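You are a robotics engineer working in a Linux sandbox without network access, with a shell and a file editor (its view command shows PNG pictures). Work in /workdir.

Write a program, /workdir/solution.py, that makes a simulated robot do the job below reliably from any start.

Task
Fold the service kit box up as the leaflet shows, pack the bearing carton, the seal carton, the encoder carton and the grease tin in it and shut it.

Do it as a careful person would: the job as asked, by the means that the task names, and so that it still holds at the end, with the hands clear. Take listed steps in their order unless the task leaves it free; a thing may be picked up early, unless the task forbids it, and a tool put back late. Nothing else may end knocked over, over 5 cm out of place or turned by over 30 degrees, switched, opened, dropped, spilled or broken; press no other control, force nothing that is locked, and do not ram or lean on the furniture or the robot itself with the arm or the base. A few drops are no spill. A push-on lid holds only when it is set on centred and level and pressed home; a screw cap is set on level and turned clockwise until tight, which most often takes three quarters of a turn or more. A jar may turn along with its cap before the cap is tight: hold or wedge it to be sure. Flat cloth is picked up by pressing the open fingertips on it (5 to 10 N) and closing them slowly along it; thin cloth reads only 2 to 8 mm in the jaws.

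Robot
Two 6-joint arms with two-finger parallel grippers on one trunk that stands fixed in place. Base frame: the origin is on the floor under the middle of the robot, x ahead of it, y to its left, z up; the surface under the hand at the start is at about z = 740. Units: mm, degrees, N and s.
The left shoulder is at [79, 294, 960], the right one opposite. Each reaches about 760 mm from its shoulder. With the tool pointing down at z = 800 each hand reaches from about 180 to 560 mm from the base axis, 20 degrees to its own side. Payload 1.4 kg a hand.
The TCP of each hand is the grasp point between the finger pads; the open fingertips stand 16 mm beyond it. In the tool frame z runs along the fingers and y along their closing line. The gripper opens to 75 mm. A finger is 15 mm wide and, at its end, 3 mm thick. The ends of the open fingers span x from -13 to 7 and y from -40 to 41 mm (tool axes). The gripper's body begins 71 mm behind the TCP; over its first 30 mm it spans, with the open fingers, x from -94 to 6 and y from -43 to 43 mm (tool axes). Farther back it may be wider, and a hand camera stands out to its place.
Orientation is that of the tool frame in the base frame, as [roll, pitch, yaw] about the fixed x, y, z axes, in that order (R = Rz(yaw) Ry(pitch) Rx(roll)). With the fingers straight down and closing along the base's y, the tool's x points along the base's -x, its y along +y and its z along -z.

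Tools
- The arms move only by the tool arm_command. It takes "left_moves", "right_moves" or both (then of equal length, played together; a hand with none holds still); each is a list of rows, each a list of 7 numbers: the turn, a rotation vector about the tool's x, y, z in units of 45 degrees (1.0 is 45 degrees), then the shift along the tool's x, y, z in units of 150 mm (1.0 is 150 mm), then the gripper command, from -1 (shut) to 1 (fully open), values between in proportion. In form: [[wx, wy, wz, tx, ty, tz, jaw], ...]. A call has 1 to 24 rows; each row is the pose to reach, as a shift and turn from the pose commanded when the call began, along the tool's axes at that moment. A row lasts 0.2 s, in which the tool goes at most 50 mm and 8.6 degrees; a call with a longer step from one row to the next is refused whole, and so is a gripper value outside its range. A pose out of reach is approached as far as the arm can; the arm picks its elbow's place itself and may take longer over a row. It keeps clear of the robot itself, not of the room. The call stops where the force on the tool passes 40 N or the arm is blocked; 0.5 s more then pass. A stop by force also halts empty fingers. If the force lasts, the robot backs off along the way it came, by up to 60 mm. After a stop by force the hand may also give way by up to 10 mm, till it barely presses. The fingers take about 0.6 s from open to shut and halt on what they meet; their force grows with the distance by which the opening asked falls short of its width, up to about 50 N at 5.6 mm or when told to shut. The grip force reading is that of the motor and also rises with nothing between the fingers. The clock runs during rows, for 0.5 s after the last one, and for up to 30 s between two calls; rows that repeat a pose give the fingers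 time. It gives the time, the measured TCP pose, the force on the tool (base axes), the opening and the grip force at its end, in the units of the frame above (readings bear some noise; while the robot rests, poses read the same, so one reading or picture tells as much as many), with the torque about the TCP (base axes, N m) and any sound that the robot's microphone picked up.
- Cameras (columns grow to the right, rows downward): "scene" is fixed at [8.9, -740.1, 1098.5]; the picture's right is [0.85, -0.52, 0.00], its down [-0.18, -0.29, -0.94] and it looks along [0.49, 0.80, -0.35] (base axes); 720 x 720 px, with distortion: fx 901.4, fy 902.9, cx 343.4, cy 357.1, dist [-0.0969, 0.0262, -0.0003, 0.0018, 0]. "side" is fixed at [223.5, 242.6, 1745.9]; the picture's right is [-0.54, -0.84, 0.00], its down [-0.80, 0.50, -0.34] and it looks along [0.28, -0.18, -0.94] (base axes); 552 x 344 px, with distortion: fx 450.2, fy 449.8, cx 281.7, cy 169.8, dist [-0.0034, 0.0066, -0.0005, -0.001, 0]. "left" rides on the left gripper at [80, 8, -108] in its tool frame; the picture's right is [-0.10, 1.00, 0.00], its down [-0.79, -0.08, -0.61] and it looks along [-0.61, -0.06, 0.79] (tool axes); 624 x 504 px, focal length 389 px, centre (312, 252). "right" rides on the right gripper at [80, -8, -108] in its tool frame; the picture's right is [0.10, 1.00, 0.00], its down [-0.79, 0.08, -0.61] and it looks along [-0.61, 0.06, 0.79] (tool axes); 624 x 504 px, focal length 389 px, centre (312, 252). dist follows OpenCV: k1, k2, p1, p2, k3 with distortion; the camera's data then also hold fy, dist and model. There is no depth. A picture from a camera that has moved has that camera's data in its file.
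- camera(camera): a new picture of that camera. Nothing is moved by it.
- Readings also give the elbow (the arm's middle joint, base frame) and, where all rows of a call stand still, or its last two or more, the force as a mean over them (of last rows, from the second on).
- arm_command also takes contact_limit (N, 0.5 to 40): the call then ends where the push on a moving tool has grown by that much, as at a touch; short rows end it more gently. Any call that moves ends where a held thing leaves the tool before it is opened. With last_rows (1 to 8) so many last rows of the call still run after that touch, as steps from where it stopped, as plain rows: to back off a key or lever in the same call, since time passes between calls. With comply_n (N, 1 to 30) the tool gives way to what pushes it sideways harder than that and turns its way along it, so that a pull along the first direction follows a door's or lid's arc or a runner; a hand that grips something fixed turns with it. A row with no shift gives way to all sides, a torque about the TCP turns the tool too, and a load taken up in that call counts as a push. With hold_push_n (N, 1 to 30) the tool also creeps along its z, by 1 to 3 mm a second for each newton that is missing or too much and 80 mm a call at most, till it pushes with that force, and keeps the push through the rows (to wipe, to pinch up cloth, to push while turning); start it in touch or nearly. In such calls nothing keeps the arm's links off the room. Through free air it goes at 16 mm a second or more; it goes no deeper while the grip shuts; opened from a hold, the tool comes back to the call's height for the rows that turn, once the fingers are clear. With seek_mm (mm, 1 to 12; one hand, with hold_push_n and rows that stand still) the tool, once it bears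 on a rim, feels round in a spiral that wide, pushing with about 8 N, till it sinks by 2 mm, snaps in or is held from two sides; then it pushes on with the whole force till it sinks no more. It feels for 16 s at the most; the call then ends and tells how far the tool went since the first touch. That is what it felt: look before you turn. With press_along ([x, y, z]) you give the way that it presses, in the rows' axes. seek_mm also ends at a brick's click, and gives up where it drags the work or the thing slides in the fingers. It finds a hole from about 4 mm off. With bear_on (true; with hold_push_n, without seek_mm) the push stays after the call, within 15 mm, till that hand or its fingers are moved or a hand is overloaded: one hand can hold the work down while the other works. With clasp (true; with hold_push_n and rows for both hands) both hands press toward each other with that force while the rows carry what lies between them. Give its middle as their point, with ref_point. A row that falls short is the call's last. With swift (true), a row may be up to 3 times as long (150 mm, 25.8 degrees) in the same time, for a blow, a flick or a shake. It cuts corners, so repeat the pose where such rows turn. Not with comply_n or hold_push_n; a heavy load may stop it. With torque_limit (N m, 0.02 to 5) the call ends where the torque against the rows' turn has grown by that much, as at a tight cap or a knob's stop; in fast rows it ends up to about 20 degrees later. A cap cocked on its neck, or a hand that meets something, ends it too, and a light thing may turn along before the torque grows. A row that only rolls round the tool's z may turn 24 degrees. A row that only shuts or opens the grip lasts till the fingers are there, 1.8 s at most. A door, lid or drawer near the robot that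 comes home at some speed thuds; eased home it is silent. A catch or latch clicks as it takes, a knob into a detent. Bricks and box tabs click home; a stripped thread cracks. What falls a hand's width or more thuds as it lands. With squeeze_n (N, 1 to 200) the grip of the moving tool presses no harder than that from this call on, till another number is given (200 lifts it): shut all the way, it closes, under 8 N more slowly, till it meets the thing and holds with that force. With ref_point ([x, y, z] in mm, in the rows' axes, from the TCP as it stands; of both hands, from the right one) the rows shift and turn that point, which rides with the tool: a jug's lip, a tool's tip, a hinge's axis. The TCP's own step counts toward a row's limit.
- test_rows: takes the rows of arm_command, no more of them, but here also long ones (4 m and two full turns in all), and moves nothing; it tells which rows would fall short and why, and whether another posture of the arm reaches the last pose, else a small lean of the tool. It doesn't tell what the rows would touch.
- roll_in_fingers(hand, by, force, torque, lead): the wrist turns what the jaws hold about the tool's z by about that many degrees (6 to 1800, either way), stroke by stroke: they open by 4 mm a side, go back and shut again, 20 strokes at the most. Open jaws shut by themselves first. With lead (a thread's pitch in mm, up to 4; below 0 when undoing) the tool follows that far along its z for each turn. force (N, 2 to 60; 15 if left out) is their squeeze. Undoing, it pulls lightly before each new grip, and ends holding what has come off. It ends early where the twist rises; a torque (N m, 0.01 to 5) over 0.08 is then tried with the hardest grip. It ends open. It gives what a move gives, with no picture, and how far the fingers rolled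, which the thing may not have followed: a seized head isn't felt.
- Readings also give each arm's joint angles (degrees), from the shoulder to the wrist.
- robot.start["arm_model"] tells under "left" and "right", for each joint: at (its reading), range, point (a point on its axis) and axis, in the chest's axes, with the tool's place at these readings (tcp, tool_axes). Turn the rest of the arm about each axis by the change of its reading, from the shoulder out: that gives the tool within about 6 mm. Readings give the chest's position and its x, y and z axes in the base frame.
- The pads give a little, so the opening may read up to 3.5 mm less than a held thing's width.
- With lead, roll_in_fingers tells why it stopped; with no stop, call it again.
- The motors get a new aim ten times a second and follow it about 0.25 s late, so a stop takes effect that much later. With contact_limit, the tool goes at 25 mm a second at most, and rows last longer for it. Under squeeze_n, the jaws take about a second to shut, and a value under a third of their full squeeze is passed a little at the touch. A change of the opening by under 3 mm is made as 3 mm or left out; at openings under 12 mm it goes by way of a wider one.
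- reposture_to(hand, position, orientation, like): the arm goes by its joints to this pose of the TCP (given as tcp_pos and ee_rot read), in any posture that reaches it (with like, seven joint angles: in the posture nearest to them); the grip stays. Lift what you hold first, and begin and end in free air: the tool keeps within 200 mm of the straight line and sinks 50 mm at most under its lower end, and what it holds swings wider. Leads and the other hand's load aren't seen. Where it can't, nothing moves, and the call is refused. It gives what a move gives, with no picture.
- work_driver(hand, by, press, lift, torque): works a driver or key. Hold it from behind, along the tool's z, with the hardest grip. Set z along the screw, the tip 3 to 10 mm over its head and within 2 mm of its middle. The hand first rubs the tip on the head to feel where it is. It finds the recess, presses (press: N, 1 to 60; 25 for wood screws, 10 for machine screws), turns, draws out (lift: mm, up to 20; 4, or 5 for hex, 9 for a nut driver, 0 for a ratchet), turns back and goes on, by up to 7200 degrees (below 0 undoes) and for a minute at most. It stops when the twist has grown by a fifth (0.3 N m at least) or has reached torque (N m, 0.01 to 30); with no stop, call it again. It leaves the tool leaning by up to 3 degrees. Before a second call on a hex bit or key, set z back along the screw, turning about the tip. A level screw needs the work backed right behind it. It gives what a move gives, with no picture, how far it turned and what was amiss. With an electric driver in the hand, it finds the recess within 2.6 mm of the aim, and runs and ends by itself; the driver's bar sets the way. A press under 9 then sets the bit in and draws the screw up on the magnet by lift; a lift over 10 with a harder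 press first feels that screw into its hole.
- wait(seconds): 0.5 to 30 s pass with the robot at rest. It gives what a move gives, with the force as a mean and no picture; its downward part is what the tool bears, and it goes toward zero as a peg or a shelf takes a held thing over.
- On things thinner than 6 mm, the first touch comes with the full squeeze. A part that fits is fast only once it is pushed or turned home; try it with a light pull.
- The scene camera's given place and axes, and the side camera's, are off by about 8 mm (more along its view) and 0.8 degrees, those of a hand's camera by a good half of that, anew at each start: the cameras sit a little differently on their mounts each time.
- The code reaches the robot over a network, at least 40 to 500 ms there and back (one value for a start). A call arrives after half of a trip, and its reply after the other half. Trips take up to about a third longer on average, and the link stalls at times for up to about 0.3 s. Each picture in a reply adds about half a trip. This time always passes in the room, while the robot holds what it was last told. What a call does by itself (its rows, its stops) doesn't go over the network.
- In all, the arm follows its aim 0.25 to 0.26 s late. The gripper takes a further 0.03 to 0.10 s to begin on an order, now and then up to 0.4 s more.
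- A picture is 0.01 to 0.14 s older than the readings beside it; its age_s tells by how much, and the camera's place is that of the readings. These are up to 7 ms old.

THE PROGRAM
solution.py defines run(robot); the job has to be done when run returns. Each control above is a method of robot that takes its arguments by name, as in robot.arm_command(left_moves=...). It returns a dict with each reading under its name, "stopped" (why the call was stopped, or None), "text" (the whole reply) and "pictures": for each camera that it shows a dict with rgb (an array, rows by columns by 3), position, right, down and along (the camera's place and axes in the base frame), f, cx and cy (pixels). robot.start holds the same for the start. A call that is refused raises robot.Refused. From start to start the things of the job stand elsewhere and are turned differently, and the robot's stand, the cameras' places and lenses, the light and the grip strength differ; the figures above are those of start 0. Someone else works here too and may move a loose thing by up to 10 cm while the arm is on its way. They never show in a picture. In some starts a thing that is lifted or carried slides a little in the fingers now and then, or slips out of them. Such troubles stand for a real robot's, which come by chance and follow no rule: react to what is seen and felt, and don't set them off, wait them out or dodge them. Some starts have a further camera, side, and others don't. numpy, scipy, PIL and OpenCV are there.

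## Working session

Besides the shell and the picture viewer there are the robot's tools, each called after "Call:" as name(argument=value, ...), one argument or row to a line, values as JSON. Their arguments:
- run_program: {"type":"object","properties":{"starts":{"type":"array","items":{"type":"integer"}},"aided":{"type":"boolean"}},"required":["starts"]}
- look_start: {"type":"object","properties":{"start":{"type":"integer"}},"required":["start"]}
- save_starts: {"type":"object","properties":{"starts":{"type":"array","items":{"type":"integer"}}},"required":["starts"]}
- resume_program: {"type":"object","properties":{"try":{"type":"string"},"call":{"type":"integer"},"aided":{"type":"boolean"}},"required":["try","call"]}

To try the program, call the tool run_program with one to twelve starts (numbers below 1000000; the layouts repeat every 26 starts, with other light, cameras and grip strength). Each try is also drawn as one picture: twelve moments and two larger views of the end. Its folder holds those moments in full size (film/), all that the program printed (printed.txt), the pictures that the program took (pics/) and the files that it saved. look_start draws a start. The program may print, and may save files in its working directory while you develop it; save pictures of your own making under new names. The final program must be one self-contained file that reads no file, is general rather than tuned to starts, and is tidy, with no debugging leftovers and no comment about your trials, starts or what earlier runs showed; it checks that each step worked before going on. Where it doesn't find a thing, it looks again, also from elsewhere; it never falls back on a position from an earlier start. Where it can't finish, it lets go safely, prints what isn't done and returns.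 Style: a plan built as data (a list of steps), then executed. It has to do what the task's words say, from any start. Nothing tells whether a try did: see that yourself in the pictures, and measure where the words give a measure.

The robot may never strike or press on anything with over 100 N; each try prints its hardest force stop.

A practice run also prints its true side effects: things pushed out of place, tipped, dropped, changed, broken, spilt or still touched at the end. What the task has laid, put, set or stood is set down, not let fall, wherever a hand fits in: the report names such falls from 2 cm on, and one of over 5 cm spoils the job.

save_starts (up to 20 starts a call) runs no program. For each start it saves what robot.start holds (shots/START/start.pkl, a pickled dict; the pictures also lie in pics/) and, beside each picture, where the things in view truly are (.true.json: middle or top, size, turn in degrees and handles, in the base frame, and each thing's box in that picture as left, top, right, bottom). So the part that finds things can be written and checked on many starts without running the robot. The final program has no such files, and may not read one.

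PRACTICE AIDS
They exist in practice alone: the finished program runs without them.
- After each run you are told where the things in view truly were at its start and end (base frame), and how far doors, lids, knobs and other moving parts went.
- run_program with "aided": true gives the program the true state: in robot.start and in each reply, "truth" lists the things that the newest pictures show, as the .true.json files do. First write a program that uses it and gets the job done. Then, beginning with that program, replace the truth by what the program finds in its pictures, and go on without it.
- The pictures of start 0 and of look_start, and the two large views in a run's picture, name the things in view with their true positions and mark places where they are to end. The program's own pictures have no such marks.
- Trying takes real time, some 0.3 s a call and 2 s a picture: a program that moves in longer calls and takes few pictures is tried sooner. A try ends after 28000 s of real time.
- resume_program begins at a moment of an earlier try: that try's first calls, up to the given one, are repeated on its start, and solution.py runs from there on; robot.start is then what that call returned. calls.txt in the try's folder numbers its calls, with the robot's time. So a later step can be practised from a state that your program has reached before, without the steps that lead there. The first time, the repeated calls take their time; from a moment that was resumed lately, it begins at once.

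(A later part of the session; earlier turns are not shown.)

```bash
cd /workdir; cat dev/p7b_fold.py dev/p7c_hem.py
```

```text
# ------------------------------------------------- the sides, wings and flap

STARTED = 30.0


def flap_of(name):
    """How far a panel's edge is from its crease, and the places along the crease where it can be worked."""
    return {"side": (WALL, (-55, -28, 0, 28, 55)), "wing": (43.8, (205, 228, 250)),
            "flap": (44.4, (-30, 0, 30)), "top": (57.6, (-16, 0, 16))}[name[:4]]


def over_foot(crease, foot, height, roll=0.0):
    return Goal(foot + height * crease.up, crease.axes(roll), OPEN, crease.inner_tip(OPEN))


class Pinch(Step):
    """The inner finger stands on the parent panel. The outer one is squeezed to the panel's
    edge and takes it up as the hand rolls."""
    comfort = 3.5

    @staticmethod
    def path(crease, inside, begin, turn):
        """As the hand rolls, the inner finger slides to the crease."""
        length, path = flap_of(crease.name)[0], []
        below = min(length * sind(begin), 16)
        for angle in np.linspace(begin, begin + turn, 10):
            foot = crease.point - inside * np.interp(angle - begin, (10, 35), (1, 0.2)) * crease.out + CARD / 2 * crease.up
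            span = crease.point + length * crease.ray(angle) - CARD / 2 * crease.ray(angle + 90) - foot
            width = math.sqrt(span @ span - below ** 2)
            roll = math.degrees(math.atan2(span @ crease.up, span @ crease.out) - math.atan2(below, width))
            lift = crease_moment(crease.name, angle - 0.7 * begin) / length * crease.ray(angle + 90)
            force = -24 * crease.up - np.interp(roll, (-2, 10), (2, 6)) * crease.out
            path.append(Goal(foot, crease.axes(roll), 0, crease.inner_tip(width), force, np.cross(span, lift) / 1000))
        return [replace(path[0], moment=np.cross(12 * crease.out, path[0].force) / 1000)] + path[1:]

    def foothold(self, begin):
        """How far inside the crease the inner finger comes down."""
        return max(11 + begin / 3, 60 - flap_of(self.name)[0])

    def workers(self, job, box):
        (length, places), ways = flap_of(self.name), []
        for (hand, crease, cost), turn in product(stances(box, self.name, places), (52, 40)):
            path = [replace(g, jaw=length + 10) for g in self.path(crease, self.foothold(0), 10, turn)]
            goals = [over_foot(crease, path[0].point, h, -2.3) for h in (70, 0)] + path[:3] + path[-1:]
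            ways.append(Way(hand, goals, cost + (52 - turn) / 20, (crease, turn)))
        return ways

    def act(self, job, way):
        job.approach(way)
        hand, arm, length, turn = way.hand, job.arms[way.hand], flap_of(self.name)[0], way.detail[1]
        begin, crease = max(job.box.angles[self.name], 0), way.detail[0].on(job.box)
        foot = self.path(crease, self.foothold(begin), begin, turn)[0].point
        shift = job.aim(hand, over_foot(crease, foot, 8 + length * sind(begin), -2.3)) * LEVEL
        stand = over_foot(crease, foot + shift, 0, -2.3)
        both = replace(stand, force=-13 * crease.up, moment=np.cross(25 * crease.out, -13 * crease.up) / 1000)
        job.land(hand, stand, both)
        job.move(hand, replace(both, jaw=0, offset=crease.inner_tip(length + self.foothold(0) + 1), force=both.force - 2 * crease.out), hold=2, squeeze_n=5)
        job.note("touch", hand, crease)
        if arm.width > length * cosd(begin) + 3:
            path = self.path(crease, arm.width - length * cosd(begin), begin, turn)
            shift = (arm.at(crease.inner_tip(arm.width)) - path[0].point) * LEVEL
            job.move(hand, path[0].shifted(shift), step=12)
            for part in (path[:1], path[1:]):
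                if not job.body.move(hand, *(g.shifted(shift) for g in part), turn=6, step=30, squeeze_n=18):
                    break
                job.note("roll", hand, crease)
        foot = arm.at(crease.inner_tip(arm.width))
        job.move(hand, replace(over_foot(crease, foot, 0, 15), force=-5 * crease.up), *(over_foot(crease, foot, h) for h in (8, 70)))
        job.look(hand, folds={self.name: (begin - 5, 80)})


@dataclass
class Fold(Step):
    """The inner finger stands on the parent panel. The jaws close on a panel that has been started, first on its
    edge and then on its outer face, so that their opening sets its angle. It is taken as far as `end`."""
    end: float = 135.0
    comfort = 1.4

    def path(self, crease, inside, begin):
        length, foot, path = flap_of(crease.name)[0], crease.point - inside * crease.out + CARD / 2 * crease.up, []
        for angle in np.linspace(begin, self.end if inside > 40 else min(self.end, 135), 9):
            roll = np.interp(angle, (begin, max(begin + 35, 110), 150, 172), (0, 38, 38, 30))
            line, face = crease.ray(roll), crease.ray(angle - 90)
            width = ((crease.point - foot) @ face + CARD / 2) / (line @ face) + 1.5 * sind(roll)
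            if angle - roll < 90:
                width = (crease.point + length * crease.ray(angle) + CARD / 2 * face - foot) @ line
            width, (weight, pull) = min(width, OPEN), (20, 2) if angle < 115 else (16, 5)
            path.append(Goal(foot, crease.axes(roll), width - 1.5, crease.inner_tip(width), -weight * crease.up - pull * crease.out))
        return path

    def reach_in(self, angle):
        """How far inside the crease the inner finger can stand while the outer one clears the panel's edge."""
        return min(OPEN - 8 - flap_of(self.name)[0] * cosd(angle), 48)

    def workers(self, job, box):
        ways, begin = [], max(box.angles[self.name], 35)
        for hand, crease, cost in stances(box, self.name, flap_of(self.name)[1]):
            path = self.path(crease, self.reach_in(begin), begin)
            ways.append(Way(hand, [over_foot(crease, path[0].point, 70), path[0], path[3], path[5], path[-1]], cost, crease))
        return ways

    def act(self, job, way):
        job.approach(way)
        hand, begin, crease = way.hand, job.box.angles[self.name], way.detail.on(job.box)
        foot = self.path(crease, self.reach_in(begin), begin)[0].point
        shift = job.aim(hand, over_foot(crease, foot, flap_of(self.name)[0] * sind(begin) + 8)) * LEVEL
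        stand = over_foot(crease, foot + shift, 0)
        job.land(hand, stand, replace(stand, force=-10 * crease.up))
        landed = job.arms[hand].at(stand.offset)
        path = self.path(crease, (crease.point - landed) @ crease.out, begin)
        path, back = [g.shifted(crease.axis * ((landed - g.point) @ crease.axis)) for g in path], []
        job.note("stand", hand, crease)
        for part in (path[:1], path[1:3], path[3:5], path[5:7], path[7:8], path[8:], path[8:]):
            if not job.body.move(hand, *part, step=20, turn=4, squeeze_n=30):
                break
            job.note("at w%.1f" % part[-1].jaw, hand, crease)
            back = [replace(part[0], force=0.75 * part[0].force)] + back[:2]
        job.move(hand, *back, replace(over_foot(crease, path[0].point, 0), force=-4 * crease.up),
                 *(over_foot(crease, path[0].point + 6 * crease.out, height) for height in (10, 75)))
        job.look(hand, folds={self.name: (begin - 5, 110)})


class Press(Step):
    """The shut fingers push a standing side far over, so that it stays upright. The other hand holds the box down."""

    def goal(self, crease, rest, angle):
        """From where its ears meet the flat walls, a side resists more and more."""
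        moment = crease_moment(self.name, angle) * np.clip((angle - rest) / 55, 0, 1) + 22 * max(angle - 136, 0)
        lever, off, normal = np.interp(angle, (90, 130), (38, 43)), 4.5 + 14 * sind(max(100 - angle, 0)), crease.ray(angle + 90)
        return Goal(crease.point + lever * crease.ray(angle) - off * normal, crease.axes(-6), 0, tip_point(crease.lean), moment / lever * normal)

    def done(self, job):
        """Each try gains less than the one before, and the rolled wall can pull the rest."""
        return job.box.angles[self.name] > self.least - 2 * self.tries

    def beside(self, crease, rest):
        return self.goal(crease, rest, rest).shifted(12 * crease.out)

    def creases(self):
        return {self.name: (60, 100), tuple(family(self.name)[1:]): (-35, 0)}

    def workers(self, job, box):
        ways, rest = [], box.angles[self.name]
        for hand, crease, cost in stances(box, self.name, flap_of(self.name)[1]):
            beside = self.beside(crease, rest)
            ways.append(Way(hand, [beside.shifted(45 * EZ), beside, *(self.goal(crease, rest, a) for a in (100, 130, 155))], cost, crease))
        return ways

    def helpers(self, job, box):
        inward = -Crease(box, self.name, 0).out
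        far = np.sign(inward @ box.axes[:, 0])
        return pin_ways(box, [(far * u, v, 16) for u in (0, 45) for v in (-110, -40, 40, 110)], 8 * inward)

    def mismatch(self, worker, helper):
        return ((helper.detail[1] - worker.detail.stance[0]) / 90) ** 2

    def act(self, job, worker, helper):
        hand, down = worker.hand, pin(job, helper)
        job.approach(worker)
        rest, crease = job.box.angles[self.name], worker.detail.on(job.box)
        end, beside = overfold(self.angle) + (rest > 76) * min(self.angle - rest, 6), self.beside(crease, rest)
        shift = job.aim(hand, beside)
        for angle in (*np.arange(rest + 10, end - 5, 12), end, end):
            shift = shift + 0.7 * np.clip(braced(job, hand, [self.goal(crease, rest, angle)], shift, down, step=15), -15, 15)
            job.note("%.0f" % angle, hand, crease)
        eased = self.goal(crease, rest, 115).slack()
        job.follow({hand: [self.goal(crease, rest, 130), eased, eased.shifted(45 * EZ)], helper.hand: [down]}, step=20)
        job.look(hand, folds=self.creases())
        unpin(job, helper.hand, down)


# ----------------------------------------------------------------- the ears

class Twist(Step):
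    """Pinch an ear and twist it in, while the other hand holds the box down."""

    def goal(self, box, grip, angle, jaw):
        """The fingers come down along the crease and lie on both faces of the ear."""
        camera, lean = grip
        crease = Crease(box, self.name, 119 * np.sign(PANELS[self.name].outline[0, 0]))
        down, ray = -np.sign(crease.axis[2]) * crease.axis, crease.ray(angle)
        axes = np.column_stack([camera * ray, camera * np.cross(down, ray), down]) @ rot(EY, -lean)
        return Goal(crease.point + 40 * ray, axes, jaw)

    def creases(self):
        return {self.name: (-15, 115), PANELS[self.name].parent: (70, 98)}

    def sweep(self, box, ahead):
        """Where the twist begins and ends. The jaws may come down `ahead` of the ear, which their closing then turns."""
        rest = box.angles[self.name]
        return rest + ahead, overfold(self.angle) + (rest > 45) * min((self.angle - rest) / 2, 10)

    def workers(self, job, box):
        ways = []
        for ahead, camera, lean in product((0, 25)[:1 + (box.angles[self.name] < 45)], (1, -1), (-30, -15, 0, 15, 30)):
            begin, end = self.sweep(box, ahead)
            turns = (begin, 45 + ahead), (max(begin, 45), 3), (self.angle, 26), (110, 3), (end, 3)
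            goals = [self.goal(box, (camera, lean), *turn) for turn in turns]
            goals = [goals[0].shifted(65 * EZ), *goals, goals[2].shifted(65 * EZ)]
            ways += [Way(hand, goals, ahead / 60 + abs(lean) / 60, ((camera, lean), ahead)) for hand in HANDS]
        return ways

    def helpers(self, job, box):
        return pin_ways(box, [(u, -np.sign(PANELS[self.name].pivot[1]) * v, 14) for u in (-45, 0, 45) for v in (30, 110, 160)])

    def mismatch(self, worker, helper):
        return np.linalg.norm(helper.goals[-1].point - worker.goals[3].point) / 300

    def act(self, job, worker, helper):
        hand, (grip, ahead), down = worker.hand, worker.detail, pin(job, helper)
        job.approach(worker)
        (begin, end), eased = self.sweep(job.box, ahead), self.angle + 18
        at = partial(self.goal, job.box, grip)
        astride = at(begin, 45 + ahead)
        shift = job.aim(hand, astride.shifted(34 * EZ))
        job.move(hand, astride.shifted(shift), step=15)
        job.move(hand, astride.shifted(shift, jaw=0), hold=3, squeeze_n=30)
        job.note("  pinched", job.arms[hand].width)
        job.move(hand, *[at(angle, 0) for angle in np.linspace(begin, end, int(end - begin) // 8 + 1)], turn=8.4, hold=12)
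        job.note("  twisted", job.arms[hand].width, job.arms[hand].load.round(), job.spy.angles())
        job.move(hand, *[at(angle, 0) for angle in np.linspace(end, eased, 7)], turn=8.4)
        job.move(hand, at(eased, 26), at(eased, 26), at(self.angle, 26), at(self.angle, 26).shifted(65 * EZ))
        job.look(hand, folds=self.creases())
        unpin(job, helper.hand, down)


# ----------------------------------------------------- the rolled front wall
# Its state is the front wall's angle and the curl: the sum of the two creases of its top.
# The first of these is the softer one and bends first.

FRONT_PANELS = ("front", "top", "inner", "side+", "side-", "front ear+", "front ear-")


def curled(box, wall, curl):
    top = min(0.83 * curl, 88)
    return box.folded({"front": wall, "top": top, "inner": curl - top})


class FrontStep(Step):
    """The helping hand holds the floor down behind the working one."""

    def helpers(self, job, box):
        spots = [(u, v, np.clip(800 / (HALF_V - v) + 4, 12, 21)) for u, v in product((-45, -15, 15, 45), (-5, 20, 45))]
        return pin_ways(box, spots, 14 * box.axes[:, 1])

    def creases(self):
        return {"front": (10, 92), ("top", "inner"): (15, 92)}

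    def spoilt(self, job):
        return False

    def mismatch(self, worker, helper):
        return (helper.detail[1] / 45) ** 2 + ((helper.detail[0] - worker.detail.stance[0]) / 50) ** 2


class Curl(FrontStep):
    """The outer finger's pad pushes on the inner wall's edge and takes it off the table, by `least` millimetres."""
    EDGE_V, JAW = -192.2, 40.0
    # How the three creases bend as the edge goes up, and the push that this takes.
    SHAPES = ((0, 0, 0, 8), (6, 6, 6, 10), (10, 14, 12, 11), (11, 26, 15, 11), (11, 38, 16, 9), (11, 50, 17, 7), (10, 60, 18, 5))

    def path(self, box, crease):
        """The push aims at the front wall's crease, so that the three panels buckle and don't rise as one."""
        path, rest = [], max(box.angles["top"] + box.angles["inner"], 0)
        for wall, top, inner, push in self.SHAPES:
            shape = box.folded({"front": wall + max(box.angles["front"], 0), "top": top + rest * (1 - top / 90), "inner": inner})
            edge = shape.on("inner", crease.stance[0], self.EDGE_V, -CARD / 2)
            force = push * (crease.point - edge) / np.linalg.norm(crease.point - edge) + 2 * EZ * (0 < top < 10)
            point = edge - np.clip(self.edge_height(box), 0, 22) * EZ
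            path.append(Goal(point, crease.axes(0.4 * top - 10), self.JAW, crease.outer_tip(self.JAW), force))
        return [path[0].slack().shifted(11 * crease.out)] + path

    def edge_height(self, box):
        return box.on("inner", 0, self.EDGE_V, -CARD / 2)[2] - TABLE

    def progress(self, job):
        return self.edge_height(job.box)

    def done(self, job):
        return super().done(job) and job.box.angles["top"] + job.box.angles["inner"] > 20 - 4 * self.tries

    def touched(self):
        return family("front")

    def creases(self):
        return {"front": (0, 25), "top": (0, 55)}

    def workers(self, job, box):
        ways = []
        for hand, crease, cost in stances(box, "front", (-15, 0, 15), (-20, -8, 8, 20, 32)):
            path = self.path(box, crease)
            ways.append(Way(hand, [path[0].shifted(60 * EZ), *path[:2], path[-1]], cost, crease))
        return ways

    def act(self, job, worker, helper):
        hand, down = worker.hand, pin(job, helper)
        job.approach(worker)
        crease = worker.detail.on(job.box)
        beside, *path = self.path(job.box, crease)
        shift = job.aim(hand, beside.shifted(6 * EZ)) * LEVEL
        job.move(hand, beside.shifted(shift, force=-4 * EZ), step=8)
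        braced(job, hand, [replace(path[0], force=path[0].force - 3 * EZ)], shift, down, step=10, hold=2)
        job.note("touch", hand, crease)
        for part in (path, path[-1:]):
            shift = shift + 0.8 * np.clip(braced(job, hand, part, shift, down, step=20), -12, 12)
            job.note("", hand, crease)
        away = replace(worker.goals[0], point=beside.point + 85 * EZ + 15 * crease.out)
        job.follow({hand: [path[-1].slack().shifted(15 * crease.out), away], helper.hand: [down]}, step=45)
        job.look(hand, folds=self.creases())
        unpin(job, helper.hand, down)


class Hoist(FrontStep):
    """Take the inner wall by its faces, curl it over, and draw the front wall up by it."""

    @staticmethod
    def path(box, crease):
        def goal(wall, curl):
            point = curled(box, wall, curl).on("inner", crease.stance[0], -ROLL_V - 30)
            return Goal(point, crease.axes(np.clip(wall + curl - 90, -58, 18)), 0)

        first = box.angles["front"], box.angles["top"] + box.angles["inner"]
        return [goal(*shape) for shape in (first, (10, 60), (8, 80), (5, 108), (25, 90), (45, 66), (62, 50), (45, 47), (30, 46))]

    def done(self, job):
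        angles = job.box.angles
        return angles["front"] > self.least and angles["top"] + angles["inner"] > 33

    def outcome(self, box):
        return curled(box, self.angle, 46)

    def workers(self, job, box):
        ways = []
        for hand, crease, cost in stances(box, "front", (-15, 0, 15), (-20, -8, 8, 20, 32)):
            path = self.path(box, crease)
            goals = [drawn_back(path[0], 60), drawn_back(path[0], 0), path[3], path[6], drawn_back(path[-1], 45)]
            ways.append(Way(hand, goals, cost, crease))
        return ways

    def act(self, job, worker, helper):
        hand, down = worker.hand, pin(job, helper)
        job.approach(worker)
        path = self.path(job.box, worker.detail.on(job.box))
        shift = job.aim(hand, drawn_back(path[0], 35))
        job.move(hand, drawn_back(path[0], 0).shifted(shift), step=20)
        job.move(hand, path[0].shifted(shift), hold=3, squeeze_n=40)
        for part in (path[1:4], path[3:4], path[4:7], path[6:7]):
            shift = shift + 0.8 * np.clip(braced(job, hand, part, shift, down), -20, 20)
            job.note("", hand, worker.detail)
        job.move(hand, *path[7:], *(drawn_back(path[-1], by) for by in (0, 0, 45)))
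        job.look(hand, folds={"front": (0, 50), "top": (20, 60)})
        unpin(job, helper.hand, down)


class Roll(FrontStep):
    """Stand the front wall up, roll its inner wall in over the ears, and press the tabs home."""
    LEAN = -20.0
    # The hand's roll, the outer fingertip's height, the opening, and how hard the hand pushes inward and down.
    CLOSING = ((-66, 36, 66, 8, 2), (-54, 31, 62, 6, 3), (-43, 29, 59, 3, 4), (-30, 26, 54, 1, 6), (-16, 23, 47, 1, 8),
               (-4, 20, 37, 3, 10), (0, 15, 30, 5, 12), (0, 9, 25, 6, 14))
    # The opening, the squeeze that brings the tabs over their slots, and the press on the wall's top.
    LATCHING = ((0, 50, 0), (0, 13, 0), (0, 13, 12), (0, 13, 22), (0, 13, 33), (15, 13, 30), (24, 13, 26))

    @staticmethod
    def raising(box, crease):
        """The outer fingertip stands the front wall up, while the inner one passes over the inner wall."""
        path, rest = [], np.clip(box.angles["front"], 22, 60)
        for wall in [*np.linspace(rest, 80, 8), 85]:
            normal, push = crease.ray(wall + 90), min(0.16 * (wall - rest), 0.06 * wall + 1.7)
            force = push * (normal - np.interp(wall, (45, 65), (0, 0.45)) * crease.ray(wall))
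            path.append(Goal(crease.point + 45 * crease.ray(wall) - 1.5 * normal, crease.axes(-61 - wall / 12), OPEN, crease.outer_tip(OPEN), force))
        return [path[0].shifted(40 * crease.out)] + path

    def closing(self, crease):
        """The outer fingertip backs the front wall. The hand rolls about it and the jaws close,
        so that the inner fingertip bears on the inner wall's face and takes it round and down over the ears."""
        path = []
        for roll, high, width, inward, press in self.CLOSING:
            outer, axes = crease.point + high * EZ + CARD * crease.out, crease.axes(roll)
            span = axes @ (crease.inner_tip(width) - crease.outer_tip(width))
            force = -max(inward, 7 * bool(self.tries)) * crease.out - press * EZ
            path.append(Goal(outer, axes, width, crease.outer_tip(width), force, np.cross(span, -press * EZ) / 1000))
        return path

    def latching(self, box, crease, jaw, press=0.0):
        """The hand leans over till its body bears on the wall's top."""
        axes, tips, heel = Crease(box, "front", *crease.stance[:2], self.LEAN).axes(0), vec(-5, 0, TIP), vec(-94, 0, -71)
        lever = axes @ (heel - tips)
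        return Goal(crease.point + (WALL + 3 - lever[2]) * EZ - 3.5 * crease.out, axes, jaw, tips,
                    -press * EZ - 4 * crease.out, np.cross(lever, -press * EZ) / 1000)

    def touched(self):
        return FRONT_PANELS

    def outcome(self, box):
        return box.folded({**dict.fromkeys(FRONT_PANELS, 89.5), "top": 81, "inner": 98})

    def progress(self, job):
        return 0.0

    def done(self, job):
        return job.box.angles["front"] > 84 and job.box.angles["top"] + job.box.angles["inner"] > 165

    def workers(self, job, box):
        ways = []
        for camera, lean, hand in product((1, -1), (-8, 0, 8, 20, 32), HANDS):
            crease = Crease(box, "front", -40 * camera, camera, lean)
            up, close = self.raising(box, crease), self.closing(crease)
            goals = [up[0].shifted(20 * EZ + 15 * crease.out), up[1], up[-1], close[0], close[4], close[-1],
                     self.latching(box, crease, 10, 30), wall_grip(crease, self.outcome(box), 40).shifted(60 * EZ)]
            ways.append(Way(hand, goals, abs(lean) / 60, crease))
        return ways

    def act(self, job, worker, helper):
        hand, arm, down = worker.hand, job.arms[worker.hand], pin(job, helper)
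        job.approach(worker)
        box, crease = job.box, worker.detail.on(job.box)

        def check():
            tip = arm.at(crease.outer_tip(arm.width)) - crease.point
            if tip[2] > WALL - 2 or tip @ crease.out < -8:
                raise Trouble("the fingertip has slipped over the wall's top")

        start, *path = self.raising(box, crease)
        shift, turn = job.aim(hand, start), 0.0
        for goal in path:
            shift = shift + 0.6 * braced(job, hand, [goal], shift, down, step=12)
            job.note("", hand, crease)
        job.ck()
        job.body.sounds.clear()
        for goal in self.closing(crease):
            for _ in range(3):
                check()
                told = goal.shifted(shift, axes=rot(crease.axis, turn) @ goal.axes)
                job.follow({hand: [told], helper.hand: [bracing(down, goal.force)]}, step=15, squeeze_n=35)
                miss, lag = job.miss(hand, goal), turn_of(goal.axes @ arm.pose()[1].T) @ crease.axis
                shift, turn = np.clip(shift + 0.5 * miss, -30, 30), np.clip(turn + 0.6 * lag, -14, 14)
                job.note("w%.0f" % goal.jaw, hand, crease)
                if np.radians(lag) * goal.jaw - miss[2] < 5 and miss @ crease.out > -5:
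                    break
        check()
        job.ck()
        leant = self.latching(box, crease, 25).shifted(5 * EZ)
        job.follow({hand: [goal.slack().shifted(shift * LEVEL / 2), leant], helper.hand: [down]}, step=15)
        shift = np.clip(job.miss(hand, leant), -8, 8) * LEVEL
        job.note("leant", hand, crease)
        for jaw, squeeze, press in 4 * self.LATCHING:
            if "click" not in job.body.sounds:
                job.body.move(hand, self.latching(box, crease, jaw, press).shifted(shift), step=15, hold=4 if squeeze > 20 else 1, squeeze_n=squeeze)
                job.note("w%d s%d p%d" % (jaw, squeeze, press), hand, crease)
        latched = "click" in job.body.sounds
        job.belief.fast = FRONT_PANELS * latched
        for name in job.belief.fast:
            job.belief.assume([FOLD[name]], self.outcome(box).angles[name], 0.5)
        free = self.latching(box, crease, 40).slack().shifted(shift)
        job.move(hand, replace(free, jaw=arm.jaw), free, free, worker.goals[-1])
        unpin(job, helper.hand, down)
        if latched:
            job.look(hand, "scene")
        else:
            job.review(self.creases())
```

```bash
cd /workdir; cat dev/p7d_lid.py dev/p7e_pack.py dev/p7f_main.py dev/x3.py
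```

```text
# ------------------------------------------------------------------ the lid

class LidStep(Step):
    """The helping hand holds the box by a wall, at its front."""

    def touched(self):
        return family("back")

    def creases(self):
        return {"back": (0, 45), "lid": (0, 15)}

    def progress(self, job):
        return lid_slope(job.box)

    def done(self, job):
        return self.progress(job) > self.least - self.tries

    def helpers(self, job, box):
        return hold_ways(box, {"front": (-40, 0, 40), "side+": (-48,), "side-": (-48,)})

    def rank_helpers(self, job, ways, box):
        return job.plan(ways, box, FRONT_PANELS)

    def act(self, job, worker, helper):
        grip = hold(job, helper)
        job.move(helper.hand, replace(grip, force=-12 * EZ))
        job.approach(worker)
        self.work(job, worker)
        release(job, helper.hand, grip)
        job.look(worker.hand, helper.hand, folds=self.creases())


class Peel(LidStep):
    """Take the lid off the table by its flap."""

    @staticmethod
    def path(box, crease, end):
        shapes = [box.folded({"back": back, "lid": min(back / 2, 10), "flap": box.angles["flap"] - min(back / 4, 5)})
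                  for back in np.linspace(box.angles["back"], end, 8)]
        return [wall_grip(crease, shape, 0) for shape in shapes]

    def workers(self, job, box):
        ways = []
        for (hand, crease, cost), end in product(stances(box, "flap", (-25, 0, 25)), (55, 48, 42)):
            path = self.path(box, crease, end)
            goals = [drawn_back(path[0], 55), drawn_back(path[0], 0), path[-1], drawn_back(path[2], 55)]
            ways.append(Way(hand, goals, cost + (55 - end) / 8 * (1 + self.tries), (crease, end)))
        return ways

    def work(self, job, way):
        hand, path = way.hand, self.path(job.box, *way.detail)
        shift = job.aim(hand, drawn_back(path[0], 35))
        job.move(hand, path[0].shifted(shift, jaw=36), step=20)
        job.move(hand, path[0].shifted(shift), hold=3, squeeze_n=20)
        job.move(hand, *path)
        job.aim(hand, path[-1], 3)
        job.move(hand, *path[:1:-1], *(drawn_back(path[2], by) for by in (0, 0, 55)))


# The lid's way: the back wall's angle and the lid's, how far along the lid the leading fingertip is,
# the hand's roll, its opening and its push. At the end the other finger stands behind the back wall.
LID_WAY = np.array([(8, 0, 125, -70, 0, 0), (20, 2, 124, -70, 0, 0.5), (32, 6, 120, -70, 0, 1), (50, 9, 100, -66, 0, 1.5),
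                    (75, 10, 78, -58, 0, 2), (91, 14, 62, -48, 0, 2.5), (90, 30, 60, -42, OPEN, 2.5), (90, 45, 60, -38, OPEN, 3),
                    (90, 68, 60, -38, OPEN, 3.5), (90, 90, 60, -34, OPEN, 6)])
FLEX = 0.4  # mm that a fingertip yields to each newton without the readings showing it


def lid_slope(box):
    return box.angles["back"] + box.angles["lid"]


def lid_goal(box, crease, slope):
    """The leading fingertip on the lid's outer face, when the lid has turned this far in all."""
    back, lid, along, roll, jaw, push = (np.interp(slope, LID_WAY[:, :2].sum(1), column) for column in LID_WAY.T)
    crease, shape = crease.on(box), box.folded({"back": back, "lid": lid})
    off = np.interp(slope, (8, 22, 38, 140, 150), (17, 11, 4, 3.5, 1.5))
    point = shape.on("lid", crease.stance[0], LID_V + along, FLEX * push - off)
    return Goal(point, crease.axes(roll), jaw, vec(0, crease.camera * jaw / 2, TIP), push * crease.ray(slope + 90))


def push_ways(box, end):
    ways = []
    for hand, crease, _ in stances(box, "back", (-30, 0, 30), (-40, -25, -10, 10, 25, 40)):
        goals = [lid_goal(box, crease, slope) for slope in np.linspace(lid_slope(box), end, 5)]
        behind = goals[0].slack().shifted(85 * crease.out)
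        ways.append(Way(hand, [behind] + goals, (abs(crease.lean) + abs(crease.stance[0])) / 60, crease))
    return ways


def push_lid(job, way, begin, end, shifts):
    for slope in [s for s in (30, 50, 70, 88, 104, 120, 135, 144, 150, 155) if begin + 3 < s <= end]:
        job.track({way.hand: lid_goal(job.box, way.detail, slope)}, shifts, step=20)
        job.note("  slope %.0f" % slope, shifts[way.hand].round(), job.arms[way.hand].load.round(), job.spy.angles())


def get_under_lid(job, way):
    first = lid_goal(job.box, way.detail, lid_slope(job.box))
    job.move(way.hand, first.shifted(job.aim(way.hand, first.slack().shifted(85 * way.detail.out), 2) - 3 * EZ))


class Raise(LidStep):
    """Push the lid up till the back wall stands, which sets its crease."""

    def workers(self, job, box):
        return push_ways(box, 104)

    def rank_helpers(self, job, ways, box):
        return job.plan(ways, box.folded({"back": 90, "lid": 18}), FRONT_PANELS)

    def work(self, job, way):
        get_under_lid(job, way)
        push_lid(job, way, lid_slope(job.box), 104, {way.hand: np.zeros(3)})
        back = [lid_goal(job.box, way.detail, slope).slack() for slope in (85, 70, 55, 40)]
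        job.move(way.hand, *back, back[-1].shifted(70 * way.detail.out))


class Shut(Step):
    """One hand pushes the lid over. The other one first keeps the box from sliding, then steers the flap in."""
    LEAN, TUCK = 54.0, 155.0

    def done(self, job):
        return lid_slope(job.box) > 172 and job.box.angles["flap"] > 72

    def touched(self):
        return family("back")

    def creases(self):
        return {"back": (20, 95), "lid": (0, 95)}

    def from_front(self, box, v, height, push=0.0):
        """The open hand leans so far that its fingers' sloping edges stand upright."""
        return Goal(box.at(0, v, height), tool_axes(box.yaw - 90, self.LEAN), OPEN, vec(-1, 0, TIP), push * box.axes[:, 1])

    def on_flap(self, box, slope, flap, push):
        """The fingertips on the flap's outer face, near its edge."""
        shape = box.folded({"back": 90, "lid": slope - 90, "flap": flap})
        _, v, height = (shape.on("flap", 0, FLAP_V + 35, -CARD / 2) - box.at(0, 0)) @ box.axes
        return self.from_front(box, v, max(height, 60), push)

    def workers(self, job, box):
        return push_ways(box, self.TUCK)

    def helpers(self, job, box):
        goals = [self.from_front(box, v, height) for v, height in ((-118, 36), (-83, 36), (-64, 68))]
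        return [Way(hand, goals) for hand in HANDS]

    def rank_helpers(self, job, ways, box):
        return job.plan(ways, box, family("back"))

    def act(self, job, worker, helper):
        front, rear, shifts = helper.hand, worker.hand, {worker.hand: np.zeros(3)}
        job.approach(helper)
        ahead, stop = -job.box.axes[:, 1], self.from_front(job.box, -HALF_V - CARD / 2, 36)
        job.move(front, stop.shifted(job.aim(front, stop.shifted(10 * ahead)) - ahead), step=8)
        job.approach(worker)
        get_under_lid(job, worker)
        push_lid(job, worker, lid_slope(job.box), 135, shifts)
        job.ck()
        job.look(front, folds={"back": (85, 95), "lid": (25, 65)})
        box = job.box
        beside = self.on_flap(box, self.TUCK, box.angles["flap"], 0).shifted(20 * ahead)
        job.move(front, job.arms[front].goal.shifted(30 * ahead), beside.shifted(15 * ahead))
        push_lid(job, worker, 135, self.TUCK, shifts)
        shifts[front] = job.aim(front, beside)
        for slope, flap, push in ((155, 76, 1), (155, 90, 2), (156, 104, 3), (160, 103, 3), (164, 101, 3), (168, 98, 3), (171, 96, 2)):
            on_lid, on_flap = lid_goal(box, worker.detail, slope), self.on_flap(box, slope, flap, push)
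            job.track({front: on_flap, rear: replace(on_lid, force=on_lid.force + 0.5 * push * ahead)}, shifts, 0.5, step=10)
            job.note("  tuck", slope, flap, [shifts[h].round() for h in (front, rear)], job.spy.angles())
        free = on_flap.slack().shifted(shifts[front])
        job.follow({front: [free, free.shifted(40 * ahead + 10 * EZ)], rear: [on_lid.shifted(shifts[rear])]}, step=12)
        home = lid_goal(box, worker.detail, 180).shifted(shifts[rear])
        job.move(rear, home, step=12, hold=3)
        job.move(rear, home.slack(), home.slack().shifted(70 * EZ - 30 * ahead))
        for name in ("wing+", "wing-", "flap"):
            job.belief.assume([FOLD[name]], 89, 1.0)
        job.look(front, rear, folds={"back": (80, 95), "lid": (55, 95)})


# ------------------------------------------------------------------ packing

CELLS = {"bearing carton": (-40, -33), "seal carton": (40, -29), "encoder carton": (-39, 33), "grease tin": (42, 36)}
CARRY_LEANS = (-20, 0, 15, 30, 40, 48)
PAD = vec(-1, 0, 9)


def rake(job, name):
    """Draw a thing nearer that the jaws cannot get round: the shut fingers lie over its far edge."""
    thing, ways = job.things[name], []
    for hand, lean, spin, beyond in product(HANDS, range(40, 69, 3), (0, -45, 45, -75, 75), (4, 9, 14)):
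        toward = heading(ARM_BASE[hand] - thing.centre)
        inward = rot(EZ, toward) @ EX
        behind = Goal(thing.centre + 3 * EZ - (thing.half[0] + beyond) * inward, tool_axes(toward, lean) @ rot(EZ, spin), 0)
        drawn = behind.shifted(100 * inward, force=-2 * EZ)
        ways.append(Way(hand, [behind.shifted(30 * EZ), behind, drawn, drawn.slack().shifted(50 * EZ)], lean / 15 - beyond / 10))
    way = job.plan(ways, job.box, [name])[0]
    job.note("rake", way.hand, way.cost, way.goals[1].axes[:, 2], way.goals[1].point)
    job.make_room(way)
    job.travel(way.hand, way.goals[0])
    shift, (_, behind, drawn, lifted) = job.aim(way.hand, way.goals[0]), way.goals
    job.move(way.hand, behind.shifted(shift, force=drawn.force), drawn.shifted(shift), step=10)
    job.note("raked", job.arms[way.hand].at(), job.arms[way.hand].load)
    job.move(way.hand, lifted)
    job.rest(way.hand)


class Pack(Step):
    """Put a thing down in its corner of the box."""

    def done(self, job):
        """It lies in the box, clear of where the wings and the flap will come."""
        if self.name not in job.things:
            return False
        thing = job.things[self.name]
        points = corners((-1, 1), (-1, 1), [0]) * thing.half * (0.8 if "tin" in self.name else 1) @ thing.axes.T + thing.centre
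        return bool((np.abs((points - job.box.at(0, 4)) @ job.box.axes)[:, :2] < (83, 72)).all())

    def creases(self):
        return {}

    def progress(self, job):
        return 0.0

    def spoilt(self, job):
        return not self.done(job)

    def prepare(self, job):
        job.find(self.name)
        for _ in range(3):
            far = min(np.linalg.norm((job.things[self.name].centre - base) * LEVEL) for base in ARM_BASE.values()) > 620
            if not far or any(w.cost < 5 for w in rank(job.body, self.pickers(job), job.blocks([self.name]), job.edge)):
                break
            rake(job, self.name)
            job.find(self.name)

    def outcome(self, box):
        return box

    @staticmethod
    def astride(foot, facing, lean, jaw):
        """The middle of the pads over a place, and the fingertips just clear of it."""
        axes = tool_axes(facing, lean)
        return Goal(foot + (3.5 + (axes @ (PAD - tip_point(lean)))[2]) * EZ, axes, jaw, PAD)

    def grasp(self, thing, turn, lean):
        return self.astride(thing.centre - thing.half[2] * EZ, heading(thing.axes[:, 0]) + turn, lean, OPEN)

    def pickers(self, job):
        thing, ways, round_ = job.things[self.name], [], "tin" in self.name
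        for turn, lean, hand in product(range(0, 360, 15), CARRY_LEANS, HANDS):
            width, askew = 2 * thing.half[int((turn + 45) % 180 < 90)], 0 if round_ else abs(wrap(4 * turn)) / 4
            if width < 55 and askew < 20:
                down = self.grasp(thing, turn, lean)
                ways.append(Way(hand, [down.shifted(85 * EZ), down], abs(lean - 5) / 60 + askew / 10, (turn, lean, width)))
        return ways

    def workers(self, job, box):
        ways = []
        for facing, lean, hand in product(range(0, 360, 90), CARRY_LEANS, HANDS):
            down = self.astride(box.at(*CELLS[self.name]), box.yaw + facing, lean, 60)
            ways.append(Way(hand, [down.shifted(85 * EZ), down], 0.5 * ("encoder" in self.name and facing % 180 > 0), (facing, lean)))
        return ways

    def choose(self, job, box):
        picks, places = job.plan(self.pickers(job), box, [self.name]), job.plan(self.workers(job, box), box, CELLS)
        tilt = lambda a, b: abs(a.detail[1] - b.detail[1])
        pairs = [(a, b) for a, b in product(picks, places) if a.hand == b.hand and tilt(a, b) <= 20]
        if not pairs:
            raise Trouble("it cannot be both taken and set down")
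        pick, place = min(pairs, key=lambda pair: pair[0].cost + pair[1].cost + tilt(*pair) / 8)
        return replace(pick, cost=0.0), place

    def act(self, job, pick, place):
        hand, arm, (turn, lean, width), cell = pick.hand, job.arms[pick.hand], pick.detail, CELLS[self.name]
        before = job.things[self.name]
        job.travel(hand, pick.goals[0])
        if not job.spot(self.name, job.look(hand), before.centre, 60):
            raise Trouble("it is not where it was")
        thing = job.things[self.name]
        turned = wrap(2 * (heading(thing.axes[:, 0]) - heading(before.axes[:, 0]))) / 2
        if thing.half[0] - thing.half[1] < 3:
            turned, width = wrap(4 * turned) / 4, 2 * thing.half[0]
        if np.linalg.norm(thing.centre - before.centre) > 25 or abs(turned) > 20:
            raise Trouble("it has moved")
        down = self.grasp(replace(thing, axes=before.axes), turn + turned, lean)
        down = down.shifted(job.aim(hand, down.shifted(24 * EZ)))
        job.move(hand, down, step=15)
        job.move(hand, replace(down, jaw=0), hold=3, squeeze_n=20)
        job.note("  gripped", arm.width, width, arm.at(down.offset).round(), arm.load.round(1))
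        if abs(arm.width - width) > 9:
            raise Trouble("the fingers did not close on it")
        job.held[hand] = self.name
        job.move(hand, down.shifted(85 * EZ, jaw=0), carrying=True)
        job.travel(hand, replace(place.goals[0], jaw=0))
        job.look(hand)
        facing, leaning = place.detail
        down = self.astride(job.box.at(*cell, 25 * sind(abs(lean - leaning))), job.box.yaw + facing, leaning, 0)
        down = down.shifted(job.aim(hand, down.shifted(60 * EZ)))
        job.move(hand, down.shifted(10 * EZ), replace(down, force=-5 * EZ), step=15, carrying=True)
        job.note("  set", arm.width, (arm.at(down.offset) - job.box.at(*cell, 4)).round(), arm.load.round(1))
        job.held[hand] = None
        job.move(hand, replace(down, jaw=width + 12), hold=2)
        job.move(hand, down.shifted(85 * EZ, jaw=width + 12))
        if not job.spot(self.name, job.look(hand), down.point, 90):
            raise Trouble("it is not seen in the box")
        job.note("  at", ((job.things[self.name].centre - job.box.at(0, 0)) @ job.box.axes).round())


# ----------------------------------------------------------------- the plan

ATTEMPTS = 12  # at one step
SETBACKS = 6  # attempts in a row that gain nothing


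def make_plan(job):
    """The steps in the leaflet's order, but that the lid's wings and flap are creased while it lies flat.
    If no side is in easy reach, one of these comes first: the blank is then slid by it."""
    near, far = "-+" if cosd(job.box.yaw) > 0 else "+-"
    sides = [[Pinch(name, 35, STARTED), Fold(name, 66, 55)] for name in ("side" + near, "side" + far)]
    rims = [[Pinch(name, 35, STARTED), Fold(name, *angles)]
            for name, angles in (("wing" + far, (87, 83, 172)), ("wing" + near, (87, 83, 172)), ("flap", (68, 60, 130)))]
    ease = {steps[0].name: sum(effort(job, step, job.box)[0] for step in steps) for steps in sides + rims}
    easiest = lambda steps: ease[steps[0].name]
    sides.sort(key=easiest)
    plan = list(min(rims, key=easiest)) if easiest(sides[0]) > 2 * GOOD_ENOUGH else []
    plan += sides[0] + sides[1] + [Press(steps[0].name, 89, 85) for steps in sides]
    plan += [Twist(f"{end} ear{mark}", 91, 80) for end in ("front", "back") for mark in (near, far)]
    plan += [Curl("top", 25, 21), Hoist("front", 28, 18), Roll("inner", 100, 90)]
    plan += sum(rims, []) + [Peel("back", 15, 11), Raise("back", 35, 27)]
    return plan + [Pack(name) for name in CELLS] + [Shut("lid", 90)]


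def attempt(job, steps):
    """Try the first of the steps once."""
    step, before = steps[0], steps[0].progress(job)
    job.whim = 0.8 * max(step.setbacks - 1, 0)
    try:
        step.prepare(job)
        step.act(job, *arrange(job, steps, step.comfort + 3 * bool(step.tries) * (step.setbacks != 3)))
    finally:
        step.tries += 1
        step.setbacks = step.setbacks + 1 if step.progress(job) < before + 3 else 0


def carry_out(job, plan):
    """Do the steps in their order, and go back to one whose work has come undone. Returns those that are left undone."""
    k, troubles = 0, 0
    while k < len(plan) and troubles <= SETBACKS:
        step = plan[k]
        try:
            if troubles:
                job.review(step.creases())
                k = next((j for j in range(k) if plan[j].spoilt(job)), k)
            if plan[k].done(job):
                k, troubles = k + 1, 0
                job.ck()
            elif plan[k].tries < ATTEMPTS and plan[k].setbacks < SETBACKS:
                attempt(job, plan[k:])
                troubles = 0
            else:
                break
        except Trouble as trouble:
            print(f"{step}: {trouble}")
            job.note("TROUBLE", step, trouble)
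            job.let_go()
            troubles += 1
    return plan[k:]


TRUE={'side-':'left side','side+':'right side','front ear-':'left front ear','front ear+':'right front ear','back ear-':'left back ear','back ear+':'right back ear','front':'front wall','top':'wall top','inner':'inner wall','back':'back wall','lid':'lid','wing-':'left lid wing','wing+':'right lid wing','flap':'lid flap'}
SHORT={n:''.join(w[0] for w in n.split())+(n[-1] if n[-1] in '+-' else n[1]) for n in TRUE}
import time,copy
HELP=False; DEEP=False
def defl(a): return '%.0fmm %.0f°'%(np.linalg.norm(a.commanded[0]-a.read_tcp),np.linalg.norm(turn_of(a.commanded[1].T@a.read_axes)))
def plain(v):
    if isinstance(v,(Goal,Block)): return ('$',type(v).__name__,dict(v.__dict__))
    return {k:plain(x) for k,x in v.items()} if isinstance(v,dict) else copy.deepcopy(v)
def unplain(v):
    if isinstance(v,tuple) and len(v)==3 and isinstance(v[0],str) and v[0]=='$': return globals()[v[1]](**v[2])
    return {k:unplain(x) for k,x in v.items()} if isinstance(v,dict) else copy.deepcopy(v)
def state(j): return plain({'arms':{h:a.__dict__ for h,a in j.arms.items()},'belief':{k:v for k,v in j.belief.__dict__.items() if k!='body'},'job':{k:v for k,v in j.__dict__.items() if k not in('body','arms','belief','spy','t0','plan_')}})
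def set_state(j,d):
    d=unplain(d); j.__dict__.update(d['job']); j.belief.__dict__.update(d['belief'])
    for h,a in j.arms.items(): a.__dict__.update(d['arms'][h])
class Aided(Job):
    def __init__(s,spy):
        if not {'left','right'}<=set(spy.start.get('pictures') or {}): spy.start=pickle.load(open('/workdir/shots/17/start.pkl','rb'))
        super().__init__(spy); s.spy=spy; s.t0=time.time()
    def compare(s):
        T=s.spy.T; b=s.box
        if '' not in T: return 'box %.0f,%.0f,%.1f '%(*b.centre,b.yaw)+' '.join('%s=%.0f'%(SHORT[n],b.angles[n]) for n in TRUE if b.angles[n]>1.5)
        t=T['']; out='box %.0f,%.0f,%.0f d(%.0f,%.0f,%.1f) '%(*b.centre,b.yaw,*(b.centre-t['centre'][:2]),wrap(2*(b.yaw-t['yaw']))/2)
        for n in TRUE:
            v=T.get(TRUE[n],{'now':0})['now']
            if max(v,b.angles[n])>1.5: out+='%s=%.0f%s '%(SHORT[n],v,'(%+.0f)'%(b.angles[n]-v) if abs(b.angles[n]-v)>2.5 else '')
        return out
    def survey(s):
        views=super().survey(); T=s.spy.T
        s.spy.say('survey',s.compare(),'edge',s.edge,[agreement(v,s.box) for v in views],[(n[0],None if b is None else (b.centre-T[n]['centre'] if n in T else b.centre)[:2].round().tolist()) for n,b in s.things.items()],{h:a.error.round(1).tolist() for h,a in s.arms.items()},'t=%.0f/%.0f'%(s.body.reply['time'],time.time()-s.t0)); s.ck()
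    def look(s,*cams,**kw):
        d,n,t=state(s),s.spy.n,time.process_time(); tips={h:(a.at()-s.box.at(0,0))@s.box.axes for h,a in s.arms.items()}; views=None
        try:
            views=super().look(*cams,**kw); return views
        finally:
            pickle.dump((d,cams,kw,dict(s.spy.T),s.spy.n),open(f'look_{n}.pkl','wb'))
            jump=[((s.arms[h].at()-s.box.at(0,0))@s.box.axes-tips[h]).round().astype(int).tolist() for h in cams if h in HANDS]
            s.spy.say('look',''.join(c[0] for c in cams),','.join(SHORT[n] for n in named(kw.get('folds') or {})),jump,'LOST' if views is None else [agreement(v,s.box) for v in views],s.compare(),'t=%.0f/%.0f/%.1f'%(s.body.reply['time'],time.time()-s.t0,time.process_time()-t))
            if HELP and '' in s.spy.T:
                for n in TRUE:
                    v=s.spy.T.get(TRUE[n],{'now':0})['now']
                    if abs(v-s.box.angles[n])>6: s.belief.assume([FOLD[n]],v,1.0); s.spy.say('HELPED',n)
    def note(s,tag,*a):
        if len(a)==2 and isinstance(a[1],Crease):
            h,c=a; m=s.arms[h]; o=s.arms[other(h)]; R=m.pose()[1]; f=lambda off:'(%.0f,%.0f)'%((m.at(off)-c.point)@c.out,(m.at(off)-c.point)@c.up)
            s.spy.say('  ',tag,'out',f(c.outer_tip(m.width)),'in',f(c.inner_tip(m.width)),'ph%.0f'%math.degrees(math.atan2(R[:,2]@c.out,-R[:,2]@c.up)),'w%.0f S%.0f'%(m.width,m.grip),m.load.round().astype(int).tolist(),defl(m),'|',o.load.round().astype(int).tolist(),s.spy.angles())
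            if DEEP:
                dq=inverse(h,*m.commanded)-m.q; pl,sp,tcp,_=chain(h,m.q); J=np.hstack([np.cross(sp,tcp-pl)/1000,sp]); W=-np.r_[m.load,s.body.reply[h+'_wrist_torque']]
                s.spy.say('      dq',dq.round(1).tolist(),'Kdq',(np.radians(dq)*JOINT_STIFFNESS).round(2).tolist(),'tau',(J@W).round(2).tolist())
        else: s.spy.say(tag,*a)
    def ck(s): pickle.dump((state(s),s.spy.T),open(f'ck_{s.spy.n}.pkl','wb')); s.spy.say('CHECKPOINT',s.spy.n)
    def back(s,run,n):
        d,s.spy.T=pickle.load(open(f'/workdir/runs/{run}/ck_{n}.pkl','rb')); set_state(s,d); s.spy.n=n
def from_step(job,name,count=99,attempts=1):
    global ATTEMPTS, effort
    ATTEMPTS=attempts; keep=effort; effort=lambda *a:(0,None); plan=make_plan(job); effort=keep
    job.spy.say('LEFT',[str(s) for s in carry_out(job,plan[[str(s) for s in plan].index(name):][:count])])
```

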